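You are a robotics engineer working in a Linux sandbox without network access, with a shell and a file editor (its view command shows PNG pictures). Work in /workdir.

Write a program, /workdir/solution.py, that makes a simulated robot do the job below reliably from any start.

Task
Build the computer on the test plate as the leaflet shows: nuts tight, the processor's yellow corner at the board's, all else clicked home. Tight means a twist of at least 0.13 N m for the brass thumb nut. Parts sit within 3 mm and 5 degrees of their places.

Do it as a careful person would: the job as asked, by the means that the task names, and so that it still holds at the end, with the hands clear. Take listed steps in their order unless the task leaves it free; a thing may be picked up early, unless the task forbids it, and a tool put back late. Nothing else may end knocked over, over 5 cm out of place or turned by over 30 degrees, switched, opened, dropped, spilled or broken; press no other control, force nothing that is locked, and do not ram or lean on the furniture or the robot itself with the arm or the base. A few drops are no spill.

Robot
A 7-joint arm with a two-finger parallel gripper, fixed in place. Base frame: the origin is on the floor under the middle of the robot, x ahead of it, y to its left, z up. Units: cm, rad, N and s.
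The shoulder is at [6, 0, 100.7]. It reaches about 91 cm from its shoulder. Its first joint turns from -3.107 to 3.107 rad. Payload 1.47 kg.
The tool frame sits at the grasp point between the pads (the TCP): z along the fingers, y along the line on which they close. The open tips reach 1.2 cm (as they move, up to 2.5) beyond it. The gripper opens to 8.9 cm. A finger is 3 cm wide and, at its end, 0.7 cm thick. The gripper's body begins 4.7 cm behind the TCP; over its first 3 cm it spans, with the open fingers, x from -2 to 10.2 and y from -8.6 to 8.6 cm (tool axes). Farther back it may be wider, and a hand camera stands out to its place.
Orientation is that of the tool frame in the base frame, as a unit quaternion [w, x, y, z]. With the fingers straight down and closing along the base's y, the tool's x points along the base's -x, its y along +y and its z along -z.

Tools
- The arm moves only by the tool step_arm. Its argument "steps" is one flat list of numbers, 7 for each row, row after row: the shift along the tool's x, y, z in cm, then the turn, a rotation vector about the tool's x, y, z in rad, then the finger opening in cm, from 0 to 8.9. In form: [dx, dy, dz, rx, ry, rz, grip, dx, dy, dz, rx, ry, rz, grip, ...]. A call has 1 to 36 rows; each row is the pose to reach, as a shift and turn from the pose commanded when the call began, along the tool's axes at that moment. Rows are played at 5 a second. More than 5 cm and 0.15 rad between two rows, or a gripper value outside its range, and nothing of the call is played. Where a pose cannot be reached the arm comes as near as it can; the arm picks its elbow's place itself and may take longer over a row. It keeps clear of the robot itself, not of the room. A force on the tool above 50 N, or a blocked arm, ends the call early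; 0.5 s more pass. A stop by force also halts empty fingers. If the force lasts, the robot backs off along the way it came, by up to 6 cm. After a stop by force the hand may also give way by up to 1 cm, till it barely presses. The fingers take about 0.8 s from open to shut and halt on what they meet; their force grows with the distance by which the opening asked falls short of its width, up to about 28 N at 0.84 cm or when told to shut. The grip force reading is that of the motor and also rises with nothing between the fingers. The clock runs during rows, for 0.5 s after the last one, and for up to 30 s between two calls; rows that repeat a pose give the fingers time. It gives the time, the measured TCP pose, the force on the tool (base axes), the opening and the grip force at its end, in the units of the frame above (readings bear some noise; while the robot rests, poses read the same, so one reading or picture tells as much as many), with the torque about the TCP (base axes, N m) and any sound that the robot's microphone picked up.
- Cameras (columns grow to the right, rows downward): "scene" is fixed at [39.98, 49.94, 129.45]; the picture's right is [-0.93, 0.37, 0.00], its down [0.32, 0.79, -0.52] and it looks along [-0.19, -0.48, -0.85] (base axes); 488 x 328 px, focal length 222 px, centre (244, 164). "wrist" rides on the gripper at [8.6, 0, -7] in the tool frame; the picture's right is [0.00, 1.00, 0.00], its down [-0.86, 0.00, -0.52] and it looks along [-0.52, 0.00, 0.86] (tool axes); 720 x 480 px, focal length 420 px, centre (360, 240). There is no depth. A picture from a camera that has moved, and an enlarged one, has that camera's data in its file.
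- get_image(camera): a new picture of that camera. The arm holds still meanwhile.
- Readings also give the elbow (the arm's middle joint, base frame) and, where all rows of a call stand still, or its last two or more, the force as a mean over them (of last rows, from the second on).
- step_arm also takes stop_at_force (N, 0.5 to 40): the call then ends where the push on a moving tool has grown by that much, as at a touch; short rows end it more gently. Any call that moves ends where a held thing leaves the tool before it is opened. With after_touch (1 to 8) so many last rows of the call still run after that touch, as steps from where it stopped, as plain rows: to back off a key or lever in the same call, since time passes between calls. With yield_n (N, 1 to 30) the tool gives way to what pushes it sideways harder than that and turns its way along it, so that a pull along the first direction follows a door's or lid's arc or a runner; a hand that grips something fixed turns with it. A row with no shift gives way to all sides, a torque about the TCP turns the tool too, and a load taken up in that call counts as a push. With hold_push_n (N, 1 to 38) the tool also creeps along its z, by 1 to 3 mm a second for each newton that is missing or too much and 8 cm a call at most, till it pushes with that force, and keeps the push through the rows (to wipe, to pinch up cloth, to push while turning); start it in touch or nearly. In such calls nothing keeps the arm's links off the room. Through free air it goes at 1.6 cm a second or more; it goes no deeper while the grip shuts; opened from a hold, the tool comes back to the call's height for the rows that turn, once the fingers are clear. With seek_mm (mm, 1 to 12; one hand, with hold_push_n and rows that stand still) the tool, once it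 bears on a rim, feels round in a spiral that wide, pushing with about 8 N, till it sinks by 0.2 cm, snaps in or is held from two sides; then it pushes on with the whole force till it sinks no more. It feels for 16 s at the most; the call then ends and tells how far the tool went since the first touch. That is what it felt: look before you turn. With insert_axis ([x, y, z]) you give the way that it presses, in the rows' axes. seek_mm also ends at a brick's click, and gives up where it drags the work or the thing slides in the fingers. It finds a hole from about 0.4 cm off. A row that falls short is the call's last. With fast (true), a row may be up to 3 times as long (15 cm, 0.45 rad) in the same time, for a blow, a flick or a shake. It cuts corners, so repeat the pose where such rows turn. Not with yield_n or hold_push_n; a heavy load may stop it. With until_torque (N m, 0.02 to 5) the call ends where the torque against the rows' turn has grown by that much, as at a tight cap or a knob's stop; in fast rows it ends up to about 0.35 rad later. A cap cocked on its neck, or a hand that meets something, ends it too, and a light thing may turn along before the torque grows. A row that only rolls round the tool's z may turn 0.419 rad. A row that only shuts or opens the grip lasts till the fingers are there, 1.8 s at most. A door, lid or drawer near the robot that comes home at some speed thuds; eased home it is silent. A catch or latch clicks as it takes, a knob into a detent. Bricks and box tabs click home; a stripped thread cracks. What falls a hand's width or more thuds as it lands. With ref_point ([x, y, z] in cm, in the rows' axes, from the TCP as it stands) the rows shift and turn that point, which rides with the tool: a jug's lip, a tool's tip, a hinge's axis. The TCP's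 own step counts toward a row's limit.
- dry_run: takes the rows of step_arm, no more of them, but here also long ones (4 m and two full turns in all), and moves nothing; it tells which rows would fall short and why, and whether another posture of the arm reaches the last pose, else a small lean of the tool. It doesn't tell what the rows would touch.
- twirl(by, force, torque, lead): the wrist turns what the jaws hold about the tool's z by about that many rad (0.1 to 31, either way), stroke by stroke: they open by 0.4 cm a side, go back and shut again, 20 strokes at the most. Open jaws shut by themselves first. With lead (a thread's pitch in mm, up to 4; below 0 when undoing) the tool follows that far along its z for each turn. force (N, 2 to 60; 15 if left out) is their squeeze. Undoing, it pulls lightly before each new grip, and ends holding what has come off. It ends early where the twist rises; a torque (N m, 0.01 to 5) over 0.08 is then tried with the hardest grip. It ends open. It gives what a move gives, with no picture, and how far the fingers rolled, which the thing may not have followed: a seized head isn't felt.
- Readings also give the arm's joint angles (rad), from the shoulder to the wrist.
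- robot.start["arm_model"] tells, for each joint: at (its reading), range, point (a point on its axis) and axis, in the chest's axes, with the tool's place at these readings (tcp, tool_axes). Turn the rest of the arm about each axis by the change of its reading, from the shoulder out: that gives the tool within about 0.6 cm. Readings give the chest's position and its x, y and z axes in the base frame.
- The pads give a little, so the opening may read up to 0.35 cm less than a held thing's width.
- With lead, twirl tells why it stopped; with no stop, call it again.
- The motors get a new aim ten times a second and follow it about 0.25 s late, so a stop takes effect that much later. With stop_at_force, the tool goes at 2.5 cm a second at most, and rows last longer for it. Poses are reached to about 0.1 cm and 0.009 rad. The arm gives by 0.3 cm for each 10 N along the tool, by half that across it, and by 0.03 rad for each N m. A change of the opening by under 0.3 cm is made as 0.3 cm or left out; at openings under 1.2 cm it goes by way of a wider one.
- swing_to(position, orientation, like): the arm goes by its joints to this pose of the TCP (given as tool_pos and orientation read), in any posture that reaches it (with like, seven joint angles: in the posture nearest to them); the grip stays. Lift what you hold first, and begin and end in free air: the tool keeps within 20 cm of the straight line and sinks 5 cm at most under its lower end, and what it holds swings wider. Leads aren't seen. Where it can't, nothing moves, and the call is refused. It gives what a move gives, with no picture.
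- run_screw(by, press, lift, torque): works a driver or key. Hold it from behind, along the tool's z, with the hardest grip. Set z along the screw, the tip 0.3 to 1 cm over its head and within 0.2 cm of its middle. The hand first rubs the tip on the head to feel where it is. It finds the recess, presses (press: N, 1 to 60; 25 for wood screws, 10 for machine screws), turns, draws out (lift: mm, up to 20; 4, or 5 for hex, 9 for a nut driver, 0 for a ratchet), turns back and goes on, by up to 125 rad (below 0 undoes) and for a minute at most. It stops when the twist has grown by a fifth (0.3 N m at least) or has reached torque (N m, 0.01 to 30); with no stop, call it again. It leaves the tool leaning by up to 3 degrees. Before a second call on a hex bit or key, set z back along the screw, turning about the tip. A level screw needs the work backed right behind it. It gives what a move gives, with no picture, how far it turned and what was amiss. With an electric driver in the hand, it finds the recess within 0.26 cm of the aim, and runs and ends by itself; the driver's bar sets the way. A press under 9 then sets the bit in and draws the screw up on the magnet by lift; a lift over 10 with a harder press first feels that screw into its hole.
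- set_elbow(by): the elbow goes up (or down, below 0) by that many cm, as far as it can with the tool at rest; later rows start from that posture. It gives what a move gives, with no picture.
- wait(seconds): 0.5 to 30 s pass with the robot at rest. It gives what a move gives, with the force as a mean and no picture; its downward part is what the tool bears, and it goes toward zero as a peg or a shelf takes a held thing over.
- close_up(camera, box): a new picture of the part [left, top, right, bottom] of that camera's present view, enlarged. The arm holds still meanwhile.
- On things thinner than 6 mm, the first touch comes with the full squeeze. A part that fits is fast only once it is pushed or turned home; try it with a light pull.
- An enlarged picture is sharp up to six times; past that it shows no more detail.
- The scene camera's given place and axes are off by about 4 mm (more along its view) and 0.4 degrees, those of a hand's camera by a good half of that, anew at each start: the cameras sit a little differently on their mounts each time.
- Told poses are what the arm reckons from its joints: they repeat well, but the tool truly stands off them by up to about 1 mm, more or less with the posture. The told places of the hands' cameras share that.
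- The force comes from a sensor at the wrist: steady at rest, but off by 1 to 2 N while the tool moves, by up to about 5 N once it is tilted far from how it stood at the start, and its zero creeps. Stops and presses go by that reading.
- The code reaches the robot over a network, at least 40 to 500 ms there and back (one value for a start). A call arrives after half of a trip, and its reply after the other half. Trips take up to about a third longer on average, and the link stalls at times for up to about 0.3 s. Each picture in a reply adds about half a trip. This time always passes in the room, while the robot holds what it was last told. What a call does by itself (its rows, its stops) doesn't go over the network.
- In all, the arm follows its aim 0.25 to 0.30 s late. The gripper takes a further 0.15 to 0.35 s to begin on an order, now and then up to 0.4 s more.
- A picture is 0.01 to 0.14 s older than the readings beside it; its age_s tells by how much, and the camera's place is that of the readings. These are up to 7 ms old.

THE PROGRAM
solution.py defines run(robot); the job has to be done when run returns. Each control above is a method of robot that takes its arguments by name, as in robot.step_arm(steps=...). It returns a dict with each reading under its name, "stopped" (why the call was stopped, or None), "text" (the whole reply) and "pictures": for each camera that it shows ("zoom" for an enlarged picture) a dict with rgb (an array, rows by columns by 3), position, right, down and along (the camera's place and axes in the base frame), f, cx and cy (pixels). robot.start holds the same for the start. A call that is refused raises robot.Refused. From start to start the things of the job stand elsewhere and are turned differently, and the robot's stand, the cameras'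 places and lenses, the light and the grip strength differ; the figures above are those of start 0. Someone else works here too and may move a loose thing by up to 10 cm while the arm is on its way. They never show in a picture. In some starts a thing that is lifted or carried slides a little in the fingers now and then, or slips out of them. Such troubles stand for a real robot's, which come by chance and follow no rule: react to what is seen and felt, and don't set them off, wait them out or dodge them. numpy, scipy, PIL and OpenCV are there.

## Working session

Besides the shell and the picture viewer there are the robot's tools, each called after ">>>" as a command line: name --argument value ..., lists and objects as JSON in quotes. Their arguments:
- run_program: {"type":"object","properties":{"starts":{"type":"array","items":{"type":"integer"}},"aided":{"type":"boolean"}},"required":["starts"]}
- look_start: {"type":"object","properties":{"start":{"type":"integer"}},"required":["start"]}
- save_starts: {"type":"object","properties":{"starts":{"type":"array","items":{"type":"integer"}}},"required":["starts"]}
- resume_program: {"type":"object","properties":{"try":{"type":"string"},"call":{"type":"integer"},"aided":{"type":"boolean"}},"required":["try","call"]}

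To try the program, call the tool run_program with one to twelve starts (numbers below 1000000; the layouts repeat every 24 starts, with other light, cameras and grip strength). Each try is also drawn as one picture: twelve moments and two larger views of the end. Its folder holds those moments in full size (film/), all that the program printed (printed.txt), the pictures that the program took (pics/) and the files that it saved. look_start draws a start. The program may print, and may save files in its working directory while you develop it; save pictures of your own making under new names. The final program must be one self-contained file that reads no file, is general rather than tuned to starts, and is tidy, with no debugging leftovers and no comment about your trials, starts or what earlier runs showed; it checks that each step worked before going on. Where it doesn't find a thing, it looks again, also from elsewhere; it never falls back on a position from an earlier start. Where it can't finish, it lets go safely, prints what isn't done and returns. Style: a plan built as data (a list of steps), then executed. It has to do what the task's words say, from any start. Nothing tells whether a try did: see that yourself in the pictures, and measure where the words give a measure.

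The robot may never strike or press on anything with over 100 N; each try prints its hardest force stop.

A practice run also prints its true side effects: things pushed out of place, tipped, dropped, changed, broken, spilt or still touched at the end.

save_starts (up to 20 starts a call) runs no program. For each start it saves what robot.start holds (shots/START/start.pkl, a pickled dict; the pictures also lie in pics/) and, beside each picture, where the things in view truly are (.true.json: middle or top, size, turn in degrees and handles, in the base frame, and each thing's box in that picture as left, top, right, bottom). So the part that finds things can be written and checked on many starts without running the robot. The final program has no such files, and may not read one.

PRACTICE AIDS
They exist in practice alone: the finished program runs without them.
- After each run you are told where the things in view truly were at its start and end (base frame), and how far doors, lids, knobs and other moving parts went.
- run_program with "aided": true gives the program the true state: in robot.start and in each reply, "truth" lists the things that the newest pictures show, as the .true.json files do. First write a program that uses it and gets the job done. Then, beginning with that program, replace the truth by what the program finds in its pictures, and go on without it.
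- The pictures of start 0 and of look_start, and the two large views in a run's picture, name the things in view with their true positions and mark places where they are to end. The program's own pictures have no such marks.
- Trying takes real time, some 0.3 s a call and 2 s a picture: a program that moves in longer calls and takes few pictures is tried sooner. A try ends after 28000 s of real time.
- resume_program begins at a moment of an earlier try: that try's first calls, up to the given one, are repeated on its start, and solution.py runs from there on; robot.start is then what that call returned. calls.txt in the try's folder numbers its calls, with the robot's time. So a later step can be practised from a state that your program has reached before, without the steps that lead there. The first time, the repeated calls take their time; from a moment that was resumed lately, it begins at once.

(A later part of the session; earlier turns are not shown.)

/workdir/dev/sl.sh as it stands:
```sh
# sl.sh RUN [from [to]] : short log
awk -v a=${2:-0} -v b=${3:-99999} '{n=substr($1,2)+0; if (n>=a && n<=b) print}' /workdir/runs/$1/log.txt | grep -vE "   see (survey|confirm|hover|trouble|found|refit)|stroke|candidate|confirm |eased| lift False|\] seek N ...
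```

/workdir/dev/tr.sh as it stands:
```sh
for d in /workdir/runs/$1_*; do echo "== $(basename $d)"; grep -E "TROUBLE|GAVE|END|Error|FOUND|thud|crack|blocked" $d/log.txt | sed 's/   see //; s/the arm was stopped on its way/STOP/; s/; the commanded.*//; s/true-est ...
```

>>> run_program --starts '[1,2,4,5,6,7,8,9]' --aided true

```text
start 1: the program ran to its end; ended at 1695 s after 886 calls; force stops 0; side effects: none; picture: runs/031_start1/film.png
truly, at the start (base frame, cm): test plate middle [68.6, 28.5, 75.5], turned -173.0 degrees; motherboard middle [65.1, 54.8, 78.1], turned -102.0 degrees; processor middle [66.5, -4.0, 76.0], turned -90.0 degrees; brass thumb nut middle [49.7, 36.7, 75.0], turned 106.0 degrees; brass thumb nut middle [52.1, 26.0, 75.0], turned -48.0 degrees; brass thumb nut middle [50.8, 21.2, 75.0], turned -175.0 degrees; brass thumb nut middle [52.1, 16.1, 75.0], turned 38.0 degrees; coin cell middle [72.5, -3.9, 76.0], turned -90.0 degrees; heat sink middle [56.5, 6.7, 75.5], turned 38.0 degrees; processor fan middle [56.4, -11.1, 74.7], turned -60.0 degrees; red memory module middle [65.7, 7.0, 76.4], turned -90.0 degrees; red memory module middle [69.7, 7.0, 76.4], turned -90.0 degrees; yellow power module middle [72.3, -10.0, 74.9], turned -63.0 degrees; blue graphics card middle [77.7, 7.1, 77.7], turned -180.0 degrees
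truly, at the end (base frame, cm): test plate middle [68.4, 28.4, 75.5], turned -172.0 degrees; motherboard middle [68.4, 28.5, 77.6], turned -172.0 degrees; brass thumb nut middle [60.2, 18.7, 77.2], turned -149.0 degrees; coin cell middle [62.3, 29.0, 76.8], turned -78.0 degrees; heat sink middle [68.2, 26.5, 78.5], turned 8.0 degrees; processor fan middle [68.2, 26.5, 80.4], turned -82.0 degrees; red memory module middle [67.5, 35.3, 78.0], turned -172.0 degrees; red memory module middle [67.8, 32.8, 78.0], turned -172.0 degrees; yellow power module middle [59.6, 25.8, 78.2], turned -172.0 degrees; purple licence dongle middle [63.0, 22.9, 78.7], turned -172.0 degrees; blue graphics card middle [77.7, 7.1, 77.7], turned -180.0 degrees; parts holder middle [72.0, 3.9, 75.3], turned -90.0 degrees; encoder middle [78.9, -19.7, 75.2], turned -85.0 degrees; bulb pack middle [72.2, -19.7, 75.0], turned -92.0 degrees; sensor pack middle [65.5, -19.7, 75.1], turned -88.0 degrees; leaflet middle [100.8, 29.5, 87.3], turned -94.0 degrees
truly, parts that move: spares box right front ear turns from 90 (shut) to 0 (open) degrees: -0 at the start, -0 to -0 on the way, -0 at the end; spares box inner wall turns from 90 (shut) to 0 (open) degrees: 0 at the start, 0 to 0 on the way, 0 at the end; spares box wall top turns from 90 (shut) to 0 (open) degrees: -0 at the start, -0 to -0 on the way, -0 at the end
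Stopped: there is no way to bring the graphics card to its place. Not done: graphics card
end 1695.1

start 2: the program ran to its end; ended at 1503 s after 800 calls; force stops 0; side effects: none; picture: runs/031_start2/film.png
truly, at the start (base frame, cm): test plate middle [59.1, 32.8, 75.5], turned 90.0 degrees; motherboard middle [55.8, 62.1, 78.1], turned -87.0 degrees; processor middle [57.3, -0.9, 76.0], turned -98.0 degrees; brass thumb nut middle [51.3, 48.3, 75.0], turned -34.0 degrees; brass thumb nut middle [36.6, 22.4, 75.0], turned -13.0 degrees; brass thumb nut middle [41.8, 37.3, 75.0], turned 62.0 degrees; brass thumb nut middle [42.2, 30.1, 75.0], turned 20.0 degrees; coin cell middle [63.3, -1.7, 76.0], turned -98.0 degrees; heat sink middle [46.2, -2.6, 75.5], turned -68.0 degrees; processor fan middle [40.9, 9.2, 74.7], turned 13.0 degrees; red memory module middle [58.1, 10.1, 76.4], turned -98.0 degrees; red memory module middle [62.1, 9.5, 76.4], turned -98.0 degrees; yellow power module middle [63.9, -7.0, 75.0], turned -98.0 degrees; purple licence dongle middle [68.9, -2.5, 76.9], turned -98.0 degrees; blue graphics card middle [69.9, 8.5, 77.7], turned 172.0 degrees; parts holder middle [63.8, 6.1, 75.3], turned -98.0 degrees
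truly, at the end (base frame, cm): test plate middle [59.1, 32.7, 75.5], turned 90.0 degrees; motherboard middle [59.1, 32.7, 77.6], turned 90.0 degrees; brass thumb nut middle [50.6, 23.2, 77.2], turned 73.0 degrees; brass thumb nut middle [50.6, 42.2, 77.2], turned 143.0 degrees; coin cell middle [60.4, 38.7, 76.8], turned -76.0 degrees; heat sink middle [57.1, 33.3, 78.5], turned 90.0 degrees; processor fan middle [57.1, 33.3, 80.4], turned -1.0 degrees; red memory module middle [65.9, 32.7, 78.0], turned 90.0 degrees; red memory module middle [63.4, 32.7, 78.0], turned 90.0 degrees; yellow power module middle [57.6, 41.9, 78.2], turned 90.0 degrees; purple licence dongle middle [54.3, 39.0, 78.7], turned 90.0 degrees; blue graphics card middle [57.9, 26.0, 79.3], turned 90.0 degrees; parts holder middle [63.8, 6.1, 75.3], turned -98.0 degrees; leaflet middle [84.0, 41.7, 87.3], turned -93.0 degrees; board rest middle [55.8, 62.1, 75.2], turned -87.0 degrees
truly, parts that move: spares box right front ear turns from 90 (shut) to 0 (open) degrees: -0 at the start, -0 to -0 on the way, -0 at the end
end 1502.8

start 4: the program ran to its end; ended at 1723 s after 936 calls; force stops 0; side effects: none; picture: runs/031_start4/film.png
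truly, at the start (base frame, cm): test plate middle [59.4, 38.7, 75.5], turned -177.0 degrees; motherboard middle [44.6, 64.9, 78.1], turned -88.0 degrees; processor middle [56.4, 3.1, 76.0], turned -95.0 degrees; brass thumb nut middle [35.0, 43.8, 75.0], turned -102.0 degrees; brass thumb nut middle [36.0, 34.0, 75.0], turned 119.0 degrees; brass thumb nut middle [43.7, 27.6, 75.0], turned 52.0 degrees; brass thumb nut middle [39.6, 25.3, 75.0], turned -55.0 degrees; coin cell middle [62.4, 2.6, 76.0], turned -95.0 degrees; heat sink middle [42.7, 13.2, 75.5], turned 178.0 degrees; processor fan middle [43.1, 5.4, 74.7], turned 8.0 degrees; red memory module middle [56.7, 14.2, 76.4], turned -95.0 degrees; red memory module middle [60.7, 13.8, 76.4], turned -95.0 degrees; yellow power module middle [42.3, 38.6, 74.6], turned 137.0 degrees; purple licence dongle middle [68.1, 2.2, 76.9], turned -95.0 degrees; blue graphics card middle [68.6, 13.2, 77.7], turned 175.0 degrees; fuse pack middle [48.8, -9.7, 74.9], turned -94.0 degrees
truly, at the end (base frame, cm): test plate middle [59.3, 38.6, 75.5], turned -177.0 degrees; motherboard middle [59.3, 38.7, 77.6], turned -177.0 degrees; processor middle [60.0, 16.7, 76.7], turned -2.0 degrees; brass thumb nut middle [69.3, 30.7, 77.2], turned 48.0 degrees; brass thumb nut middle [50.3, 29.5, 77.2], turned -73.0 degrees; brass thumb nut middle [49.3, 46.5, 77.2], turned -170.0 degrees; brass thumb nut middle [68.3, 47.6, 77.2], turned 174.0 degrees; heat sink middle [42.7, 13.2, 75.5], turned 178.0 degrees; processor fan middle [43.1, 5.4, 74.7], turned 8.0 degrees; red memory module middle [56.7, 14.2, 76.4], turned -95.0 degrees; red memory module middle [60.7, 13.8, 76.4], turned -95.0 degrees; yellow power module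 middle [42.3, 38.6, 74.6], turned 137.0 degrees; purple licence dongle middle [68.1, 2.2, 76.9], turned -95.0 degrees; blue graphics card middle [68.6, 13.2, 77.7], turned 175.0 degrees; leaflet middle [86.0, 34.3, 87.3], turned -93.0 degrees; parts holder middle [62.6, 10.5, 75.3], turned -95.0 degrees
truly, parts that move: spares box right front ear turns from 90 (shut) to 0 (open) degrees: -0 at the start, -0 to -0 on the way, -0 at the end
Stopped: the processor was not found. Not done: processor, coin cell, heat sink, fan, second memory module, first memory module, dongle, power module, graphics card
end 1722.7

start 5: the program ran to its end; ended at 1328 s after 743 calls; force stops 0; side effects: none; picture: runs/031_start5/film.png
truly, at the start (base frame, cm): test plate middle [59.1, 27.2, 75.5], turned -97.0 degrees; motherboard middle [54.8, 54.6, 78.1], turned -110.0 degrees; processor middle [57.8, -7.3, 76.0], turned -87.0 degrees; brass thumb nut middle [44.7, 24.1, 75.0], turned -174.0 degrees; brass thumb nut middle [39.5, 28.9, 75.0], turned 104.0 degrees; brass thumb nut middle [38.4, 21.0, 75.0], turned 74.0 degrees; brass thumb nut middle [35.9, 14.4, 75.0], turned -137.0 degrees; coin cell middle [63.8, -7.0, 76.0], turned -87.0 degrees; heat sink middle [42.0, 12.2, 75.5], turned -94.0 degrees; processor fan middle [38.0, 2.0, 74.7], turned -1.0 degrees; red memory module middle [56.5, 3.6, 76.4], turned -87.0 degrees; red memory module middle [60.5, 3.8, 76.4], turned -87.0 degrees; yellow power module middle [45.8, -1.6, 74.6], turned 156.0 degrees; purple licence dongle middle [69.5, -6.7, 76.9], turned -87.0 degrees; blue graphics card middle [68.5, 4.2, 77.7], turned -177.0 degrees
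truly, at the end (base frame, cm): test plate middle [59.0, 27.2, 75.5], turned -97.0 degrees; motherboard middle [59.0, 27.2, 77.6], turned -96.0 degrees; brass thumb nut middle [49.5, 18.7, 77.2], turned -56.0 degrees; brass thumb nut middle [66.4, 16.8, 77.2], turned -153.0 degrees; brass thumb nut middle [51.7, 37.6, 77.2], turned -158.0 degrees; brass thumb nut middle [68.6, 35.6, 77.2], turned 121.0 degrees; coin cell middle [57.0, 21.4, 76.8], turned -66.0 degrees; heat sink middle [60.9, 26.5, 78.5], turned -96.0 degrees; processor fan middle [60.9, 26.5, 80.4], turned -6.0 degrees; red memory module middle [52.2, 28.0, 78.0], turned -96.0 degrees; red memory module middle [54.7, 27.7, 78.0], turned -96.0 degrees; yellow power module middle [59.5, 17.9, 78.2], turned -96.0 degrees; purple licence dongle middle [63.1, 20.5, 78.7], turned -96.0 degrees; blue graphics card middle [60.9, 33.8, 79.3], turned -96.0 degrees; leaflet middle [86.1, 36.2, 87.3], turned -82.0 degrees; board rest middle [54.8, 54.6, 75.2], turned -110.0 degrees
truly, parts that move: spares box right front ear turns from 90 (shut) to 0 (open) degrees: -0 at the start, -0 to -0 on the way, -0 at the end; spares box inner wall turns from 90 (shut) to 0 (open) degrees: 0 at the start, 0 to 0 on the way, 0 at the end
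end 1328.3

start 6: the program ran to its end; ended at 1442 s after 735 calls; force stops 0; side effects: none; picture: runs/031_start6/film.png
truly, at the start (base frame, cm): test plate middle [67.0, -0.7, 75.5], turned -133.0 degrees; motherboard middle [87.3, 21.7, 78.1], turned -143.0 degrees; processor middle [43.0, -24.6, 76.0], turned -135.0 degrees; brass thumb nut middle [57.6, 19.1, 75.0], turned 109.0 degrees; brass thumb nut middle [41.3, 1.3, 75.0], turned 158.0 degrees; brass thumb nut middle [51.8, 7.9, 75.0], turned -104.0 degrees; coin cell middle [47.2, -28.9, 76.0], turned -135.0 degrees; heat sink middle [41.7, -9.0, 75.5], turned -158.0 degrees; processor fan middle [32.0, -12.9, 74.7], turned -136.0 degrees; red memory module middle [50.3, -16.4, 76.4], turned -135.0 degrees; red memory module middle [53.1, -19.3, 76.4], turned -135.0 degrees; yellow power module middle [63.9, -44.4, 74.6], turned 32.0 degrees; purple licence dongle middle [51.2, -33.0, 76.9], turned -135.0 degrees; blue graphics card middle [58.7, -24.9, 77.7], turned 135.0 degrees; parts holder middle [52.4, -23.1, 75.3], turned -135.0 degrees; sensor pack middle [32.4, -32.0, 75.1], turned -133.0 degrees
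truly, at the end (base frame, cm): test plate middle [66.8, -0.7, 75.5], turned -133.0 degrees; motherboard middle [66.9, -0.6, 77.6], turned -133.0 degrees; brass thumb nut middle [66.5, -13.4, 77.2], turned 123.0 degrees; brass thumb nut middle [79.5, 0.4, 77.2], turned 175.0 degrees; brass thumb nut middle [54.1, -1.8, 77.2], turned -117.0 degrees; brass thumb nut middle [67.1, 12.0, 77.2], turned 16.0 degrees; coin cell middle [61.8, -4.1, 76.8], turned -133.0 degrees; heat sink middle [68.0, -2.4, 78.5], turned -133.0 degrees; processor fan middle [68.0, -2.4, 80.4], turned -133.0 degrees; red memory module middle [61.9, 4.0, 78.0], turned -133.0 degrees; red memory module middle [63.7, 2.3, 78.0], turned -133.0 degrees; yellow power module middle [61.7, -8.4, 78.2], turned 47.0 degrees; purple licence dongle middle [66.1, -8.4, 78.7], turned -133.0 degrees; blue graphics card middle [72.4, 3.5, 79.3], turned -133.0 degrees; board rest middle [87.3, 21.7, 75.2], turned -143.0 degrees; leaflet middle [89.0, -22.0, 87.3], turned -134.0 degrees
truly, parts that move: spares box left front ear turns from 90 (shut) to 0 (open) degrees: -0 at the start, -0 to -0 on the way, -0 at the end
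end 1441.5

start 7: the program ran to its end; ended at 1633 s after 863 calls; force stops 0; side effects: none; picture: runs/031_start7/film.png
truly, at the start (base frame, cm): test plate middle [61.6, 32.5, 75.5], turned -90.0 degrees; motherboard middle [58.4, 63.5, 78.1], turned -89.0 degrees; processor middle [63.6, -4.0, 76.0], turned -85.0 degrees; brass thumb nut middle [47.6, 23.9, 75.0], turned 29.0 degrees; coin cell middle [69.6, -3.6, 76.0], turned -85.0 degrees; heat sink middle [45.5, 15.8, 75.5], turned -83.0 degrees; processor fan middle [47.1, -3.8, 74.7], turned -152.0 degrees; red memory module middle [62.1, 6.9, 76.4], turned -85.0 degrees; red memory module middle [66.1, 7.2, 76.4], turned -85.0 degrees; yellow power module middle [79.6, 27.7, 74.6], turned -23.0 degrees; purple licence dongle middle [75.3, -3.1, 76.9], turned -85.0 degrees; blue graphics card middle [74.0, 7.8, 77.7], turned -175.0 degrees; relay middle [47.1, -14.9, 75.1], turned -87.0 degrees; fuse pack middle [53.8, -14.7, 74.9], turned -94.0 degrees; sensor pack middle [60.5, -14.7, 75.1], turned -88.0 degrees; spares box right front ear middle [47.5, -28.6, 74.1], turned to -0.0 degrees (shut 90.0, open 0.0)
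truly, at the end (base frame, cm): test plate middle [61.4, 32.3, 75.5], turned -90.0 degrees; motherboard middle [61.3, 32.3, 77.6], turned -90.0 degrees; brass thumb nut middle [69.8, 22.8, 77.2], turned -111.0 degrees; brass thumb nut middle [70.0, 41.8, 77.2], turned 121.0 degrees; brass thumb nut middle [52.8, 22.9, 77.2], turned 145.0 degrees; brass thumb nut middle [53.0, 41.9, 77.2], turned 91.0 degrees; coin cell middle [60.0, 26.3, 76.8], turned -60.0 degrees; heat sink middle [63.3, 31.8, 78.5], turned -91.0 degrees; processor fan middle [63.3, 31.8, 80.4], turned 179.0 degrees; red memory module middle [54.5, 32.4, 78.0], turned -90.0 degrees; red memory module middle [57.0, 32.4, 78.0], turned -90.0 degrees; yellow power module middle [62.7, 23.1, 78.2], turned -90.0 degrees; purple licence dongle middle [66.1, 26.1, 78.7], turned -90.0 degrees; blue graphics card middle [62.6, 39.1, 79.3], turned -90.0 degrees; board rest middle [58.4, 63.5, 75.2], turned -89.0 degrees; leaflet middle [94.3, 23.3, 87.3], turned -90.0 degrees
truly, parts that move: spares box right front ear turns from 90 (shut) to 0 (open) degrees: -0 at the start, -0 to -0 on the way, -0 at the end; spares box inner wall turns from 90 (shut) to 0 (open) degrees: 0 at the start, 0 to 0 on the way, 0 at the end
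end 1632.6

start 8: the program ran to its end; ended at 2005 s after 943 calls; force stops 0; side effects: none; picture: runs/031_start8/film.png
truly, at the start (base frame, cm): test plate middle [67.5, 25.9, 75.5], turned 2.0 degrees; motherboard middle [62.8, 52.1, 78.1], turned -96.0 degrees; processor middle [60.0, -6.0, 76.0], turned -95.0 degrees; brass thumb nut middle [42.8, 16.1, 75.0], turned -117.0 degrees; coin cell middle [66.0, -6.5, 76.0], turned -95.0 degrees; heat sink middle [48.5, -3.0, 75.5], turned -49.0 degrees; processor fan middle [52.1, -16.1, 74.7], turned 71.0 degrees; red memory module middle [60.2, 5.0, 76.4], turned -95.0 degrees; red memory module middle [64.2, 4.7, 76.4], turned -95.0 degrees; yellow power module middle [50.5, 12.9, 74.6], turned -151.0 degrees; purple licence dongle middle [71.7, -7.0, 76.9], turned -95.0 degrees; blue graphics card middle [72.2, 4.0, 77.7], turned 175.0 degrees; relay middle [47.1, -24.9, 75.1], turned -87.0 degrees; fuse pack middle [53.8, -24.7, 74.9], turned -94.0 degrees; sensor pack middle [60.5, -24.7, 75.1], turned -88.0 degrees; spares box right front ear middle [47.5, -38.6, 74.1], turned to -0.0 degrees (shut 90.0, open 0.0)
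truly, at the end (base frame, cm): test plate middle [67.3, 25.8, 75.5], turned 3.0 degrees; motherboard middle [67.4, 25.9, 77.6], turned 3.0 degrees; brass thumb nut middle [76.4, 34.7, 77.2], turned -104.0 degrees; brass thumb nut middle [57.5, 33.9, 77.2], turned 12.0 degrees; coin cell middle [73.5, 24.9, 76.8], turned -57.0 degrees; heat sink middle [67.8, 27.9, 78.5], turned 2.0 degrees; processor fan middle [67.8, 27.9, 80.4], turned 92.0 degrees; red memory module middle [67.7, 19.1, 78.0], turned 3.0 degrees; red memory module middle [67.6, 21.6, 78.0], turned 3.0 degrees; yellow power module middle [76.5, 27.8, 78.3], turned -178.0 degrees; purple licence dongle middle [73.4, 31.0, 78.7], turned 3.0 degrees; blue graphics card middle [60.6, 26.8, 79.3], turned 3.0 degrees; board rest middle [62.8, 52.1, 75.2], turned -96.0 degrees; parts holder middle [66.1, 1.3, 75.3], turned -95.0 degrees; leaflet middle [94.5, 24.9, 87.3], turned -88.0 degrees
truly, parts that move: spares box right front ear turns from 90 (shut) to 0 (open) degrees: -0 at the start, -0 to -0 on the way, -0 at the end; spares box inner wall turns from 90 (shut) to 0 (open) degrees: 0 at the start, 0 to 0 on the way, 0 at the end; spares box wall top turns from 90 (shut) to 0 (open) degrees: -0 at the start, -0 to -0 on the way, -0 at the end
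end 2005.0

start 9: the program ran to its end; ended at 1348 s after 773 calls; force stops 0; side effects: none; picture: runs/031_start9/film.png
truly, at the start (base frame, cm): test plate middle [63.5, 32.6, 75.5], turned -82.0 degrees; motherboard middle [64.8, 61.9, 78.1], turned -88.0 degrees; processor middle [58.0, -3.3, 76.0], turned -89.0 degrees; brass thumb nut middle [48.6, 54.5, 75.0], turned -87.0 degrees; brass thumb nut middle [45.0, 39.2, 75.0], turned 46.0 degrees; brass thumb nut middle [43.4, 35.0, 75.0], turned -167.0 degrees; brass thumb nut middle [45.1, 25.2, 75.0], turned -102.0 degrees; coin cell middle [64.0, -3.2, 76.0], turned -89.0 degrees; heat sink middle [47.5, 11.4, 75.5], turned 82.0 degrees; processor fan middle [45.8, -3.9, 74.7], turned 121.0 degrees; red memory module middle [57.1, 7.7, 76.4], turned -89.0 degrees; red memory module middle [61.1, 7.7, 76.4], turned -89.0 degrees; yellow power module middle [82.9, 5.8, 74.6], turned -18.0 degrees; purple licence dongle middle [69.7, -3.1, 76.9], turned -89.0 degrees; blue graphics card middle [69.1, 7.9, 77.7], turned -179.0 degrees; parts holder middle [63.3, 4.6, 75.3], turned -89.0 degrees
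truly, at the end (base frame, cm): test plate middle [63.4, 32.5, 75.5], turned -81.0 degrees; motherboard middle [63.4, 32.6, 77.6], turned -81.0 degrees; brass thumb nut middle [73.2, 24.4, 77.2], turned 4.0 degrees; brass thumb nut middle [53.6, 40.6, 77.2], turned 167.0 degrees; brass thumb nut middle [56.4, 21.8, 77.2], turned -57.0 degrees; brass thumb nut middle [70.4, 43.2, 77.2], turned -47.0 degrees; coin cell middle [63.0, 26.5, 76.8], turned -66.0 degrees; heat sink middle [65.5, 32.4, 78.5], turned 99.0 degrees; processor fan middle [65.5, 32.4, 80.4], turned 99.0 degrees; red memory module middle [56.7, 31.6, 78.0], turned -81.0 degrees; red memory module middle [59.2, 31.9, 78.0], turned -81.0 degrees; yellow power module middle [66.3, 23.8, 78.2], turned -82.0 degrees; purple licence dongle middle [69.1, 27.2, 78.7], turned -82.0 degrees; blue graphics card middle [63.6, 39.5, 79.3], turned -82.0 degrees; board rest middle [64.8, 61.9, 75.2], turned -88.0 degrees; leaflet middle [94.0, 38.2, 87.3], turned -90.0 degrees
truly, parts that move: spares box right front ear turns from 90 (shut) to 0 (open) degrees: -0 at the start, -0 to -0 on the way, -0 at the end; spares box inner wall turns from 90 (shut) to 0 (open) degrees: 0 at the start, 0 to 0 on the way, 0 at the end; spares box left front ear turns from 90 (shut) to 0 (open) degrees: -0 at the start, -0 to -0 on the way, -0 at the end
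end 1348.0
```

```bash
cd /workdir/dev; sh tr.sh 031
```

```text
== 031_start1
[850 1643] TROUBLE graphics card there is no way to bring the graphics card to its place
[882 1687] FOUND graphics card (78.15,7.20,74.92|-179.9 t0.1)  [-0.03 -0.1  -0.12] yaw=-180.0 tilt=1
[882 1687] TROUBLE graphics card there is no way to bring the graphics card to its place
[883 1687] GAVE UP there is no way to bring the graphics card to its place
[885 1695] END cpu 139.719 pics 102 MB 389
== 031_start2
[799 1503] END cpu 158.309 pics 93 MB 350
== 031_start4
[166 352] TROUBLE second nut the second nut is no longer where it was
[197 394] FOUND second nut (37.61,37.64,73.84|9.3 t0.0)  [-0.01  0.06  0.12] yaw=-97.0 tilt=0
[538 1076] TROUBLE processor the processor is not between the fingers as it should be
[568 1120] FOUND processor (55.93,3.17,75.68|-94.8 t0.1)  [-0.03  0.03  0.1 ] yaw=-95.0 tilt=0
[587 1156] TROUBLE processor STOP: the held thing left the tool
[758 1436] TROUBLE processor the processor was not found
[931 1718] TROUBLE processor the processor was not found
[932 1718] GAVE UP the processor was not found
[934 1723] END cpu 283.302 pics 164 MB 406
== 031_start5
[113 209] TROUBLE first nut STOP: stopped in row 3: the held thing left the tool
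[138 243] FOUND first nut (66.46,16.84,76.61|-0.7 t0.0)  [-0.06 -0.04  0.05] yaw=-127.0 tilt=0
[742 1328] END cpu 163.097 pics 100 MB 372
== 031_start6
[734 1442] END cpu 142.684 pics 94 MB 360
== 031_start7
[73 163] TROUBLE motherboard STOP: stopped in row 14: the held thing left the tool
[104 208] FOUND motherboard (47.42,48.38,76.43|-93.5 t4.5)  [0.08 0.17 0.17] yaw=-93.0 tilt=5
[471 949] TROUBLE processor the processor is not between the fingers as it should be
[501 991] FOUND processor (65.33,-3.94,75.47|-86.6 t24.0)  [0.09 0.04 0.14] yaw=-85.0 tilt=24
[511 1009] TROUBLE processor STOP: stopped in row 6: the held thing left the tool
[541 1052] FOUND processor (65.13,-8.56,74.48|-25.8 t11.4)  [0.17 0.   0.01] yaw=-26.0 tilt=12
[862 1633] END cpu 164.498 pics 119 MB 376
== 031_start8
[883 1876] TROUBLE graphics card the graphics card did not click
[910 1923] FOUND graphics card (60.10,26.79,76.45|3.0 t10.9)  [ 0.04 -0.04 -0.02] yaw=3.0 tilt=11
[941 2005] END cpu 171.009 pics 110 MB 401
== 031_start9
[772 1348] END cpu 149.836 pics 92 MB 334
```

```bash
cd /workdir/dev; sh sl.sh 031_start8 850 941; grep -E "^(87[0-9]|88[0-3]|92[0-9]|93[0-9]) " ../runs/031_start8/mycalls.txt | sed 's/ q=\[[^]]*\]//' | cut -c1-230
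```

```text
[852 1790] held graphics card 1.611 [-0.01  0.02 -0.06] [ 2.96 -0.66 -1.17] 0.950 [1.57 1.61 1.57 1.52 0.61 1.02]
[854 1792] held graphics card 1.598 [-0.01  0.03 -0.06] [ 5.11 -1.34 -4.85] 0.950 [1.53 1.6  1.55 1.5  1.19 1.21]
[857 1798] lowered True [-0.01 -0.07  0.13] [-0.75  1.75 -0.35]
[860 1818] after seek [0.07 0.04 0.11] 0
[863 1838] after seek [-0.05 -0.08  0.08] 0
[872 1857] pushed False [ 1.9 -1.  14.7] 7
[880 1872] pushed False [-4.8 -1.3 19.6] 7
[883 1876] TROUBLE graphics card the graphics card did not click
[889 1884] refit motherboard 0.700
[889 1884] LOST graphics card
[909 1923] scrutinised [(0.57, '(60.10,26.79,76.45|3.0 t10.9)'), (0.53, '(59.93,26.73,76.49|2.8 t12.7)'), (0.41, '(61.18,26.80,76.32|3.2 t0.0)')]
[910 1923]    see FOUND graphics card (60.10,26.79,76.45|3.0 t10.9)  true-est=[ 0.04 -0.04 -0.02] yaw=3.0 tilt=11
[910 1923] plan graphics card to 0 cost 0.584 0.388 ahead 0.000 direct 0.973
[910 1923] move [61.83  0.45 82.46  0.07  0.18 -1.97] [60.78  0.45 82.67  0.   -0.   -1.97] 1.000 True 0.000 False
[914 1936] refit graphics card 0.675
[917 1942] settle [0.18 0.25 0.06]
[918 1943] settle [ 0.18  0.25 -0.14]
[920 1946] grip 1.010 1.000 [-0.   -0.11 -0.03] [-0.71  2.05 -0.61]
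[924 1952] held graphics card 1.514 [ 0.01  0.02 -0.03] [ 4.08  0.79 -5.15] 0.950 [1.47 1.51 1.28 1.21 1.12 0.93]
[926 1954] held graphics card 1.501 [ 0.01  0.03 -0.03] [ 4.9   2.05 -5.93] 0.950 [1.45 1.5  1.25 1.21 1.16 1.03]
[929 1961] lowered True [-0.03 -0.01  0.07] [-1.05  1.86 -0.56]
[932 1981] after seek [0.05 0.06 0.05] 0
[933 1994]    ! ['the tool went since the first touch: [-0.18, -0.07, -0.12]', 'heard: snap', 'stopped in row 8: it sank and bears again, or is held from two sides; the c
[933 1994] seek stopped in row 8: it sank and bears again, or is held from two sides; the commanded pose is now the measured one [-1.96 -0.03  7.28]
[934 1995] after seek [ 0.06  0.01 -0.12] 1
[939 2001] refit graphics card 0.766
[939 2001] SEATED graphics card 0.766 [-0.02 -0.04  0.  ] [0. 0. 0.] 8
[939 2001] STATE 939 14
[941 2005] END cpu 171.009 pics 110 MB 401
870 1850.6 step_arm n=3 {} p=[60.16, 26.75, 85.41] F=[-0.8, 1.9, -0.1] T=[-0.26, -0.12, 0.01] g=0.0/22.7 []
871 1853.0 step_arm n=15 {'stop_at_force': 3} p=[60.24, 26.78, 84.79] F=[-0.9, 2.1, 0.7] T=[-0.3, -0.11, 0.0] g=0.0/23.1 ["stopped in row 8: the force on the tool changed by as much as was asked; the commanded pose now lies on the
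872 1856.8 step_arm n=15 {'stop_at_force': 33} p=[60.81, 26.68, 84.51] F=[1.9, -1.0, 14.7] T=[-0.33, -0.17, 0.0] g=0.0/21.5 []
873 1858.1 step_arm n=2 {} p=[60.81, 26.68, 84.51] F=[1.79, -0.86, 14.7] T=[-0.34, -0.18, 0.0] g=0.0/21.5 []
874 1859.5 step_arm n=3 {} p=[60.64, 26.69, 84.54] F=[1.0, -0.1, 11.9] T=[-0.3, -0.15, -0.02] g=0.0/22.3 []
875 1861.0 step_arm n=3 {} p=[60.2, 26.76, 85.04] F=[-0.7, 1.7, -0.2] T=[-0.23, -0.09, 0.01] g=0.0/23.1 []
876 1863.0 step_arm n=4 {} p=[60.22, 26.78, 86.92] F=[-0.1, 1.6, -0.1] T=[-0.23, -0.03, 0.01] g=0.0/22.6 []
877 1864.1 step_arm n=1 {} p=[60.19, 26.78, 86.92] F=[-0.34, 1.81, -0.14] T=[-0.26, -0.03, 0.0] g=0.0/22.2 []
878 1865.5 step_arm n=3 {} p=[60.2, 26.77, 85.41] F=[-0.7, 2.1, -0.3] T=[-0.29, -0.1, 0.01] g=0.0/22.7 []
879 1868.2 step_arm n=15 {'stop_at_force': 3} p=[60.23, 26.78, 84.53] F=[-1.0, 2.2, 0.7] T=[-0.31, -0.11, 0.01] g=0.0/22.5 ["stopped in row 9: the force on the tool changed by as much as was asked; the commanded pose now lies on t
880 1872.1 step_arm n=15 {'stop_at_force': 33} p=[60.57, 26.81, 84.37] F=[-4.8, -1.3, 19.6] T=[-0.31, -0.19, -0.01] g=0.0/21.7 []
881 1873.3 step_arm n=2 {} p=[60.59, 26.82, 84.37] F=[-4.39, -1.09, 19.53] T=[-0.33, -0.21, -0.01] g=0.0/22.1 []
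882 1874.8 step_arm n=3 {} p=[60.5, 26.81, 84.43] F=[-2.2, -0.2, 13.2] T=[-0.28, -0.19, 0.01] g=0.0/22.0 []
883 1876.3 step_arm n=3 {} p=[60.17, 26.71, 84.92] F=[-0.7, 1.9, -0.5] T=[-0.27, -0.09, 0.0] g=0.0/22.5 []
920 1946.4 step_arm n=2 {} p=[61.67, 26.97, 82.49] F=[-0.71, 2.05, -0.61] T=[-0.29, -0.12, -0.12] g=1.01/27.9 []
921 1948.5 step_arm n=6 {'stop_at_force': 7} p=[61.67, 26.9, 83.75] F=[-0.8, 1.8, -1.5] T=[-0.25, -0.09, 0.06] g=0.95/27.7 []
922 1951.4 step_arm n=9 {} p=[60.59, 26.8, 85.19] F=[-0.8, 1.7, -1.4] T=[-0.24, -0.13, 0.0] g=0.95/27.9 []
923 1952.5 step_arm n=1 {} p=[60.59, 26.81, 85.23] F=[-0.85, 1.78, -1.38] T=[-0.24, -0.12, 0.0] g=0.95/27.5 []
925 1954.5 step_arm n=3 {} p=[60.56, 26.82, 84.14] F=[-1.1, 1.6, -1.1] T=[-0.22, -0.15, 0.01] g=0.95/27.9 []
927 1956.7 step_arm n=3 {'stop_at_force': 4} p=[60.57, 26.82, 83.5] F=[-0.9, 1.8, -1.2] T=[-0.26, -0.14, 0.0] g=0.95/28.1 []
928 1959.8 step_arm n=14 {'stop_at_force': 3} p=[60.56, 26.85, 82.77] F=[-1.0, 1.9, -0.6] T=[-0.28, -0.1, 0.0] g=0.95/28.0 ["stopped in row 11: the force on the tool changed by as much as was asked; the commanded pose now lies on 
929 1961.0 step_arm n=2 {} p=[60.56, 26.85, 82.77] F=[-1.05, 1.86, -0.56] T=[-0.29, -0.12, 0.0] g=0.95/28.3 []
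930 1978.5 step_arm n=8 {'hold_push_n': 33, 'seek_mm': 3, 'insert_axis': [-0.00282701619836297, -7.197495271645481e-05, 0.9999960013915157]} p=[60.72, 26.95, 82.73] F=[-2.01, 0.58, 6.61] T=[-0.51, 0.28, 0.22] g=0.95/27.6 ['the too
931 1979.7 step_arm n=2 {} p=[60.7, 26.95, 82.74] F=[-5.88, -1.86, 7.58] T=[-0.51, 0.19, 0.19] g=0.95/27.6 []
932 1981.0 step_arm n=2 {} p=[60.71, 26.94, 82.74] F=[-3.6, -1.1, 5.1] T=[-0.5, 0.02, 0.09] g=0.95/27.8 []
933 1993.5 step_arm n=8 {'hold_push_n': 33, 'seek_mm': 3, 'insert_axis': [-0.0054149819833871245, -0.011429851187976663, 0.9999200150371731]} p=[60.53, 26.88, 82.59] F=[-1.96, -0.03, 7.28] T=[-0.27, 0.08, 0.07] g=0.95/28.1 ['the t
934 1994.7 step_arm n=2 {} p=[60.53, 26.88, 82.59] F=[0.17, 2.05, -0.4] T=[-0.26, 0.08, 0.08] g=1.01/28.4 []
935 1996.4 step_arm n=2 {} p=[60.57, 26.86, 82.54] F=[-0.5, 1.79, -0.44] T=[-0.24, -0.11, -0.01] g=1.99/0.0 []
936 1998.3 step_arm n=5 {} p=[60.62, 26.88, 84.9] F=[-0.8, 1.8, -0.7] T=[-0.24, -0.11, 0.0] g=1.99/0.2 []
937 2000.2 step_arm n=4 {} p=[60.44, 26.92, 88.93] F=[-0.7, 2.1, -0.6] T=[-0.3, -0.11, -0.01] g=5.01/0.0 []
938 2001.3 step_arm n=1 {} p=[60.45, 26.9, 88.87] F=[-0.76, 2.07, -0.65] T=[-0.29, -0.1, 0.0] g=5.01/0.0 []
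```

```bash
cd /workdir/dev; sh sl.sh 031_start4 520 760; sh sl.sh 031_start7 455 560
```

```text
[522 1053] refit processor 0.932
[522 1053] plan processor to 0 cost 0.204 0.029 ahead 0.000 direct 0.233
[522 1053] move [50.5   0.06 78.25  0.    0.    1.43] [64.41  0.6  79.05  0.   -0.   -0.54] 3.260 True 0.000 False
[529 1064] feel 0.029
[532 1067] refit processor 0.878
[535 1072] settle [ 0.3  -0.09  0.47]
[536 1073] settle [ 0.3  -0.19  0.27]
[538 1076] grip 0.000 3.260 [-0.11  0.03 -0.24] [-1.29 -0.99  2.81]
[538 1076] TROUBLE processor the processor is not between the fingers as it should be
[541 1078]    ! ['stopped in row 3: the held thing left the tool; the commanded pose is now the measured one']
[545 1083] refit motherboard 0.833
[545 1083] LOST processor
[567 1120] scrutinised [(0.76, '(55.93,3.17,75.68|-94.8 t0.1)'), (0.71, '(55.93,3.17,75.67|-94.9 t0.0)'), (0.71, '(55.94,3.16,75.66|-94.8 t0.0)')]
[568 1120]    see FOUND processor (55.93,3.17,75.68|-94.8 t0.1)  true-est=[-0.03  0.03  0.1 ] yaw=-95.0 tilt=0
[568 1120] plan processor to 0 cost 0.295 0.676 ahead 0.000 direct 0.971
[568 1120] move [50.04  0.06 78.28  0.    0.   -1.72] [64.36  0.6  79.05  0.   -0.    2.6 ] 3.260 True 0.000 False
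[575 1137] feel 0.004
[578 1140] refit processor 0.900
[581 1145] settle [0.54 0.18 0.36]
[582 1146] settle [-0.16 -0.72 -0.04]
[584 1149] grip 3.320 3.260 [0.03 0.03 0.01] [-1.35 -0.97  0.32]
[587 1156]    ! ['stopped: the held thing left the tool; the commanded pose is now the measured one']
[587 1156] TROUBLE processor the arm was stopped on its way: the held thing left the tool; the commanded pose is now the measured one
[594 1164] refit motherboard 0.845
[594 1164] LOST processor
[614 1196] scrutinised [(0.28, '(58.97,36.73,76.59|-176.8 t0.0)'), (0.26, '(58.97,36.73,76.60|-176.8 t0.0)'), (0.25, '(58.97,36.75,76.53|-176.8 t0.0)')]
[623 1213] scrutinised [(0.14, '(50.77,37.85,76.11|-176.5 t0.0)'), (0.11, '(50.67,37.90,75.97|-174.2 t20.2)'), (0.08, '(50.76,37.36,75.78|-175.3 t0.0)')]
[645 1253] scrutinised [(0.26, '(58.97,36.73,76.59|-176.7 t0.0)'), (0.26, '(58.96,36.74,76.53|-176.7 t0.0)'), (0.25, '(58.97,36.73,76.58|-86.3 t0.0)')]
[658 1276] scrutinised [(0.19, '(42.74,39.27,75.35|137.1 t0.0)'), (0.16, '(42.74,39.28,75.40|137.0 t0.0)'), (0.15, '(42.85,38.93,75.03|134.0 t25.5)')]
[696 1338] scrutinised [(0.36, '(62.30,-9.17,75.37|177.6 t3.9)'), (0.26, '(61.73,-9.09,74.20|178.5 t0.0)'), (0.21, '(61.71,-9.06,73.86|178.3 t0.0)')]
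[707 1355] scrutinised [(0.24, '(64.12,30.37,74.77|86.4 t0.0)'), (0.2, '(64.10,30.36,74.80|87.3 t0.0)'), (0.2, '(64.20,30.32,75.32|83.2 t32.4)')]
[745 1416] scrutinised [(0.24, '(64.09,30.31,74.77|88.5 t0.0)'), (0.2, '(64.08,30.32,74.79|88.7 t0.0)'), (0.13, '(64.35,30.25,75.13|84.6 t39.6)')]
[758 1436] scrutinised [(0.19, '(42.70,39.27,75.36|137.3 t0.0)'), (0.18, '(42.81,38.92,75.12|127.7 t26.4)'), (0.15, '(42.70,39.27,75.36|137.3 t0.0)')]
[758 1436] TROUBLE processor the processor was not found
[455 926] refit processor 0.893
[455 926] plan processor to 0 cost 0.295 0.113 ahead 0.000 direct 0.409
[455 926] move [57.66 -0.07 78.33  0.    0.    1.72] [65.53  0.51 79.15  0.    0.    1.06] 3.260 True 0.000 False
[462 938] feel 0.008
[465 940] refit processor 0.885
[468 945] settle [ 0.67 -0.01  0.5 ]
[469 946] settle [-0.23 -0.41 -0.5 ]
[471 949] grip 0.000 3.260 [-0.07  0.09 -0.22] [-0.85 -0.63  2.66]
[471 949] TROUBLE processor the processor is not between the fingers as it should be
[474 951]    ! ['stopped in row 3: the held thing left the tool; the commanded pose is now the measured one']
[478 958] refit motherboard 0.888
[478 958] LOST processor
[500 991] scrutinised [(0.72, '(65.33,-3.94,75.47|-86.6 t24.0)'), (0.72, '(65.33,-3.94,75.47|-86.6 t24.0)'), (0.44, '(65.53,-3.91,75.75|-84.8 t0.0)')]
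[501 991]    see FOUND processor (65.33,-3.94,75.47|-86.6 t24.0)  true-est=[0.09 0.04 0.14] yaw=-85.0 tilt=24
[501 991] plan processor to 0 cost 2.221 2.917 ahead 0.000 direct 5.138
[501 991] move [60.9  -0.07 77.86  0.01  0.28  0.13] [65.78  0.5  79.33 -0.07 -0.12 -0.51] 3.260 True 0.000 False
[505 998] refit processor 0.797
[508 1003] settle [-0.03 -0.1   0.07]
[509 1005] grip 3.280 3.260 [-0.05 -0.   -0.07] [-0.36 -0.35  0.69]
[511 1009]    ! ['stopped in row 6: the held thing left the tool; the commanded pose is now the measured one']
[511 1009] TROUBLE processor the arm was stopped on its way: stopped in row 6: the held thing left the tool; the commanded pose is now the measured one
[518 1016] refit motherboard 0.888
[518 1016] LOST processor
[540 1052] scrutinised [(0.77, '(65.13,-8.56,74.48|-25.8 t11.4)'), (0.77, '(65.13,-8.56,74.48|-25.8 t11.4)'), (0.77, '(65.13,-8.56,74.48|-25.8 t11.4)')]
[541 1052]    see FOUND processor (65.13,-8.56,74.48|-25.8 t11.4)  true-est=[0.17 0.   0.01] yaw=-26.0 tilt=12
[541 1052] plan processor to 0 cost 0.848 1.428 ahead 0.000 direct 2.275
[541 1052] move [60.21 -0.15 77.16  0.15 -0.08 -0.32] [65.32  0.5  79.32 -0.12  0.07 -2.07] 3.260 True 0.000 False
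[545 1061] refit processor 0.894
[548 1066] settle [-0.43  0.25  0.09]
[549 1067] settle [-0.43  0.25 -0.01]
[551 1070] grip 3.280 3.260 [ 0.13 -0.03 -0.01] [-0.61 -0.42  0.38]
[557 1079] held processor 1.371 [ 0.02 -0.   -0.01] [ -0.46 -11.68   0.44] 3.280 [1.33 1.37]
[559 1081] held processor 1.385 [ 0.01 -0.01 -0.  ] [ -1.05 -19.06   1.37] 3.280 [1.34 1.38]
```

```bash
cd /workdir/dev; for d in ../runs/03[01]_*; do echo "== $(basename $d) $(grep -A7 -E "move .* 3.260" $d/log.txt | grep -E "move|feel|grip" | sed -E 's/^\[([0-9]+) [0-9]+\] move \[([^]]*)\].*/\n  \1 \2/; s/^\[([0-9]+) [0-9]+\] / \1:/' | tr '\n' ' ' | sed 's/   */ /g')"; done;  grep -E "^(53[3-9]|54[01]|58[0-7]) " ../runs/031_start4/mycalls.txt | sed 's/ q=\[[^]]*\]//' | cut -c1-170;  grep -E "^(46[7-9]|47[0-2]|50[7-9]|51[01]) " ../runs/031_start7/mycalls.txt | sed 's/ q=\[[^]]*\]//' | cut -c1-170
```

```text
== 030_start0  476 55. -0.08 78.43 -0. 0. 1.59 483:feel 0.002 490:grip 0.000 3.260 [-0.08 0. -0.26] [ 0.37 -0.85 1.65] 519 54.77 -0.08 78.43 -0. 0. -1.55 526:feel -0.007 533:grip 3.290 3.260 [ 0.01 -0.02 -0. ] [ 0.27 -0.91 -0.58] 
== 030_start1 
== 030_start10  382 47.91 -0.08 78.42 0. 0. 1.56 389:feel -0.009 396:grip 3.290 3.260 [ 0.02 -0. 0.01] [-0.16 -0.39 0.96] 
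== 030_start12 
== 030_start18  573 60.75 -0.07 78.51 0.07 0.01 1.74 580:feel 0.008 587:grip 0.000 3.260 [-0.04 0.06 -0.22] [-0.33 -0.11 1.99] 610 64.19 -0.06 78.05 -0.01 0.17 0.16 618:grip 3.280 3.260 [-0.04 -0.02 -0. ] [-0.16 -0.91 1.2 ] 
== 030_start3  517 51.6 0.07 78.45 -0. 0. 1.52 524:feel -0.012 531:grip 3.330 3.260 [0.07 0.06 0.01] [0.37 0.15 0.06] 
== 031_start1  517 60.67 -0.06 78.51 0. -0. 1.63 524:feel 0.002 533:grip 3.290 3.260 [0.08 0.06 0. ] [0.45 0.09 0.83] 
== 031_start2  467 51.38 -0.02 78.46 -0. 0. -1.69 474:feel -0.033 482:grip 3.280 3.260 [ 0.03 0.01 -0. ] [0.41 0.19 1.05] 
== 031_start4  522 50.5 0.06 78.25 0. 0. 1.43 529:feel 0.029 538:grip 0.000 3.260 [-0.11 0.03 -0.24] [-1.29 -0.99 2.81] 568 50.04 0.06 78.28 0. 0. -1.72 575:feel 0.004 584:grip 3.320 3.260 [0.03 0.03 0.01] [-1.35 -0.97 0.32] 
== 031_start5  412 52.29 -0.14 78.43 0. 0. 1.76 419:feel -0.001 428:grip 3.320 3.260 [-0.02 0.05 -0.04] [-0.25 -0.52 0.54] 
== 031_start6  402 44.39 -0.59 78.41 -0. 0. 1.36 409:feel 0.022 418:grip 3.290 3.260 [-0.03 0. 0.04] [-0.1 -0.34 0.4 ] 
== 031_start7  455 57.66 -0.07 78.33 0. 0. 1.72 462:feel 0.008 471:grip 0.000 3.260 [-0.07 0.09 -0.22] [-0.85 -0.63 2.66] 501 60.9 -0.07 77.86 0.01 0.28 0.13 509:grip 3.280 3.260 [-0.05 -0. -0.07] [-0.36 -0.35 0.69] 541 60.21 -0.15 77.16 0.15 -0.08 -0.32 551:grip 3.280 3.260 [ 0.13 -0.03 -0.01] [-0.61 -0.42 0.38] 
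== 031_start8  506 54.32 -0.11 78.41 0. 0. -1.54 513:feel -0.003 522:grip 3.280 3.260 [-0.06 0.02 0.02] [-0.12 1.39 0.42] 
== 031_start9  437 52.07 -0.06 78.41 0. -0. 1.64 444:feel -0.003 452:grip 3.290 3.260 [-0. 0.03 -0.02] [ 0.65 0.06 -0.34] 
533 1069.0 step_arm n=4 {} p=[56.36, 3.16, 78.88] F=[-1.3, -0.9, 0.1] T=[0.14, -0.19, 0.01] g=4.24/0.1 []
534 1070.0 step_arm n=1 {} p=[56.4, 3.16, 78.91] F=[-1.14, -0.96, 0.11] T=[0.12, -0.18, 0.01] g=4.24/0.2 []
535 1071.5 step_arm n=4 {'stop_at_force': 4} p=[56.42, 3.18, 78.24] F=[-1.2, -1.1, 0.1] T=[0.16, -0.18, 0.0] g=4.24/0.0 []
536 1072.6 step_arm n=2 {'stop_at_force': 3} p=[56.42, 3.19, 78.26] F=[-1.3, -1.0, 0.0] T=[0.15, -0.2, 0.0] g=4.24/0.1 []
537 1073.7 step_arm n=2 {'stop_at_force': 3} p=[56.41, 3.18, 78.39] F=[-1.3, -1.0, 0.2] T=[0.15, -0.2, 0.0] g=4.24/0.0 []
538 1075.7 step_arm n=2 {} p=[56.56, 3.14, 78.53] F=[-1.29, -0.99, 2.81] T=[0.14, -0.19, 0.0] g=0.0/21.9 []
540 1077.1 step_arm n=2 {} p=[56.56, 3.14, 78.53] F=[-1.32, -0.98, 3.73] T=[0.17, -0.19, 0.0] g=0.0/21.8 []
541 1078.2 step_arm n=6 {'stop_at_force': 7} p=[56.52, 3.14, 79.71] F=[-1.3, -1.1, 0.1] T=[0.16, -0.19, 0.0] g=0.0/21.9 ['stopped in row 3: the held thing left the tool; 
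580 1143.2 step_arm n=1 {} p=[55.78, 3.1, 79.0] F=[-1.1, -1.18, 0.06] T=[0.19, -0.17, 0.01] g=4.21/0.1 []
581 1144.7 step_arm n=4 {'stop_at_force': 4} p=[55.78, 3.1, 78.25] F=[-1.4, -0.9, 0.1] T=[0.14, -0.2, 0.0] g=4.21/0.0 []
582 1145.8 step_arm n=2 {'stop_at_force': 3} p=[55.85, 3.19, 78.29] F=[-1.2, -1.0, 0.0] T=[0.15, -0.17, 0.01] g=4.21/0.0 []
583 1147.0 step_arm n=2 {'stop_at_force': 3} p=[55.8, 3.09, 78.27] F=[-1.3, -1.1, 0.1] T=[0.16, -0.19, 0.01] g=4.21/0.0 []
584 1149.2 step_arm n=2 {} p=[55.8, 3.09, 78.28] F=[-1.35, -0.97, 0.32] T=[0.15, -0.2, 0.01] g=3.32/27.8 []
585 1151.2 step_arm n=6 {'stop_at_force': 7} p=[55.87, 3.03, 79.62] F=[-1.1, -1.2, -0.3] T=[0.18, -0.17, 0.0] g=3.27/27.7 []
586 1153.1 step_arm n=5 {} p=[55.85, 3.08, 83.89] F=[-1.3, -1.0, -0.1] T=[0.15, -0.19, 0.0] g=3.27/27.6 []
587 1156.5 swing_to n=0 {} p=[60.56, 18.24, 84.37] F=[-2.2, 0.5, -0.3] T=[0.0, -0.28, 0.0] g=0.0/23.2 ['stopped: the held thing left the tool; the commanded pose is now t
467 943.1 step_arm n=1 {} p=[63.53, -4.07, 78.96] F=[-0.79, -0.6, 0.27] T=[0.1, -0.13, -0.01] g=4.2/0.1 []
468 944.6 step_arm n=4 {'stop_at_force': 4} p=[63.51, -4.06, 78.29] F=[-0.8, -0.4, 0.4] T=[0.07, -0.14, -0.01] g=4.2/0.1 []
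469 945.7 step_arm n=2 {'stop_at_force': 3} p=[63.6, -4.02, 78.39] F=[-0.7, -0.5, 0.1] T=[0.08, -0.12, -0.01] g=4.2/0.1 []
470 946.8 step_arm n=2 {'stop_at_force': 3} p=[63.63, -4.14, 78.38] F=[-1.0, -0.4, 0.3] T=[0.06, -0.15, -0.01] g=4.2/0.0 []
471 948.7 step_arm n=2 {} p=[63.65, -4.15, 78.56] F=[-0.85, -0.63, 2.66] T=[0.1, -0.16, -0.01] g=0.0/21.7 []
507 1001.6 step_arm n=1 {} p=[66.81, -3.95, 78.52] F=[-0.68, -0.45, 0.25] T=[0.06, -0.1, -0.04] g=4.24/0.0 []
508 1003.1 step_arm n=4 {'stop_at_force': 4} p=[66.8, -3.96, 77.86] F=[-0.7, -0.3, 0.1] T=[0.05, -0.11, -0.03] g=4.24/0.1 []
509 1004.8 step_arm n=2 {} p=[66.85, -3.97, 77.94] F=[-0.36, -0.35, 0.69] T=[0.05, -0.11, -0.03] g=3.28/28.2 []
510 1006.7 step_arm n=6 {'stop_at_force': 7} p=[66.8, -3.99, 79.2] F=[-0.5, -0.5, -0.1] T=[0.08, -0.09, -0.05] g=3.28/28.5 []
511 1008.6 step_arm n=6 {} p=[66.8, -3.95, 85.55] F=[-0.5, -0.6, 0.1] T=[0.08, -0.09, -0.04] g=0.0/21.8 ['stopped in row 6: the held thing left the tool; the commanded po
```

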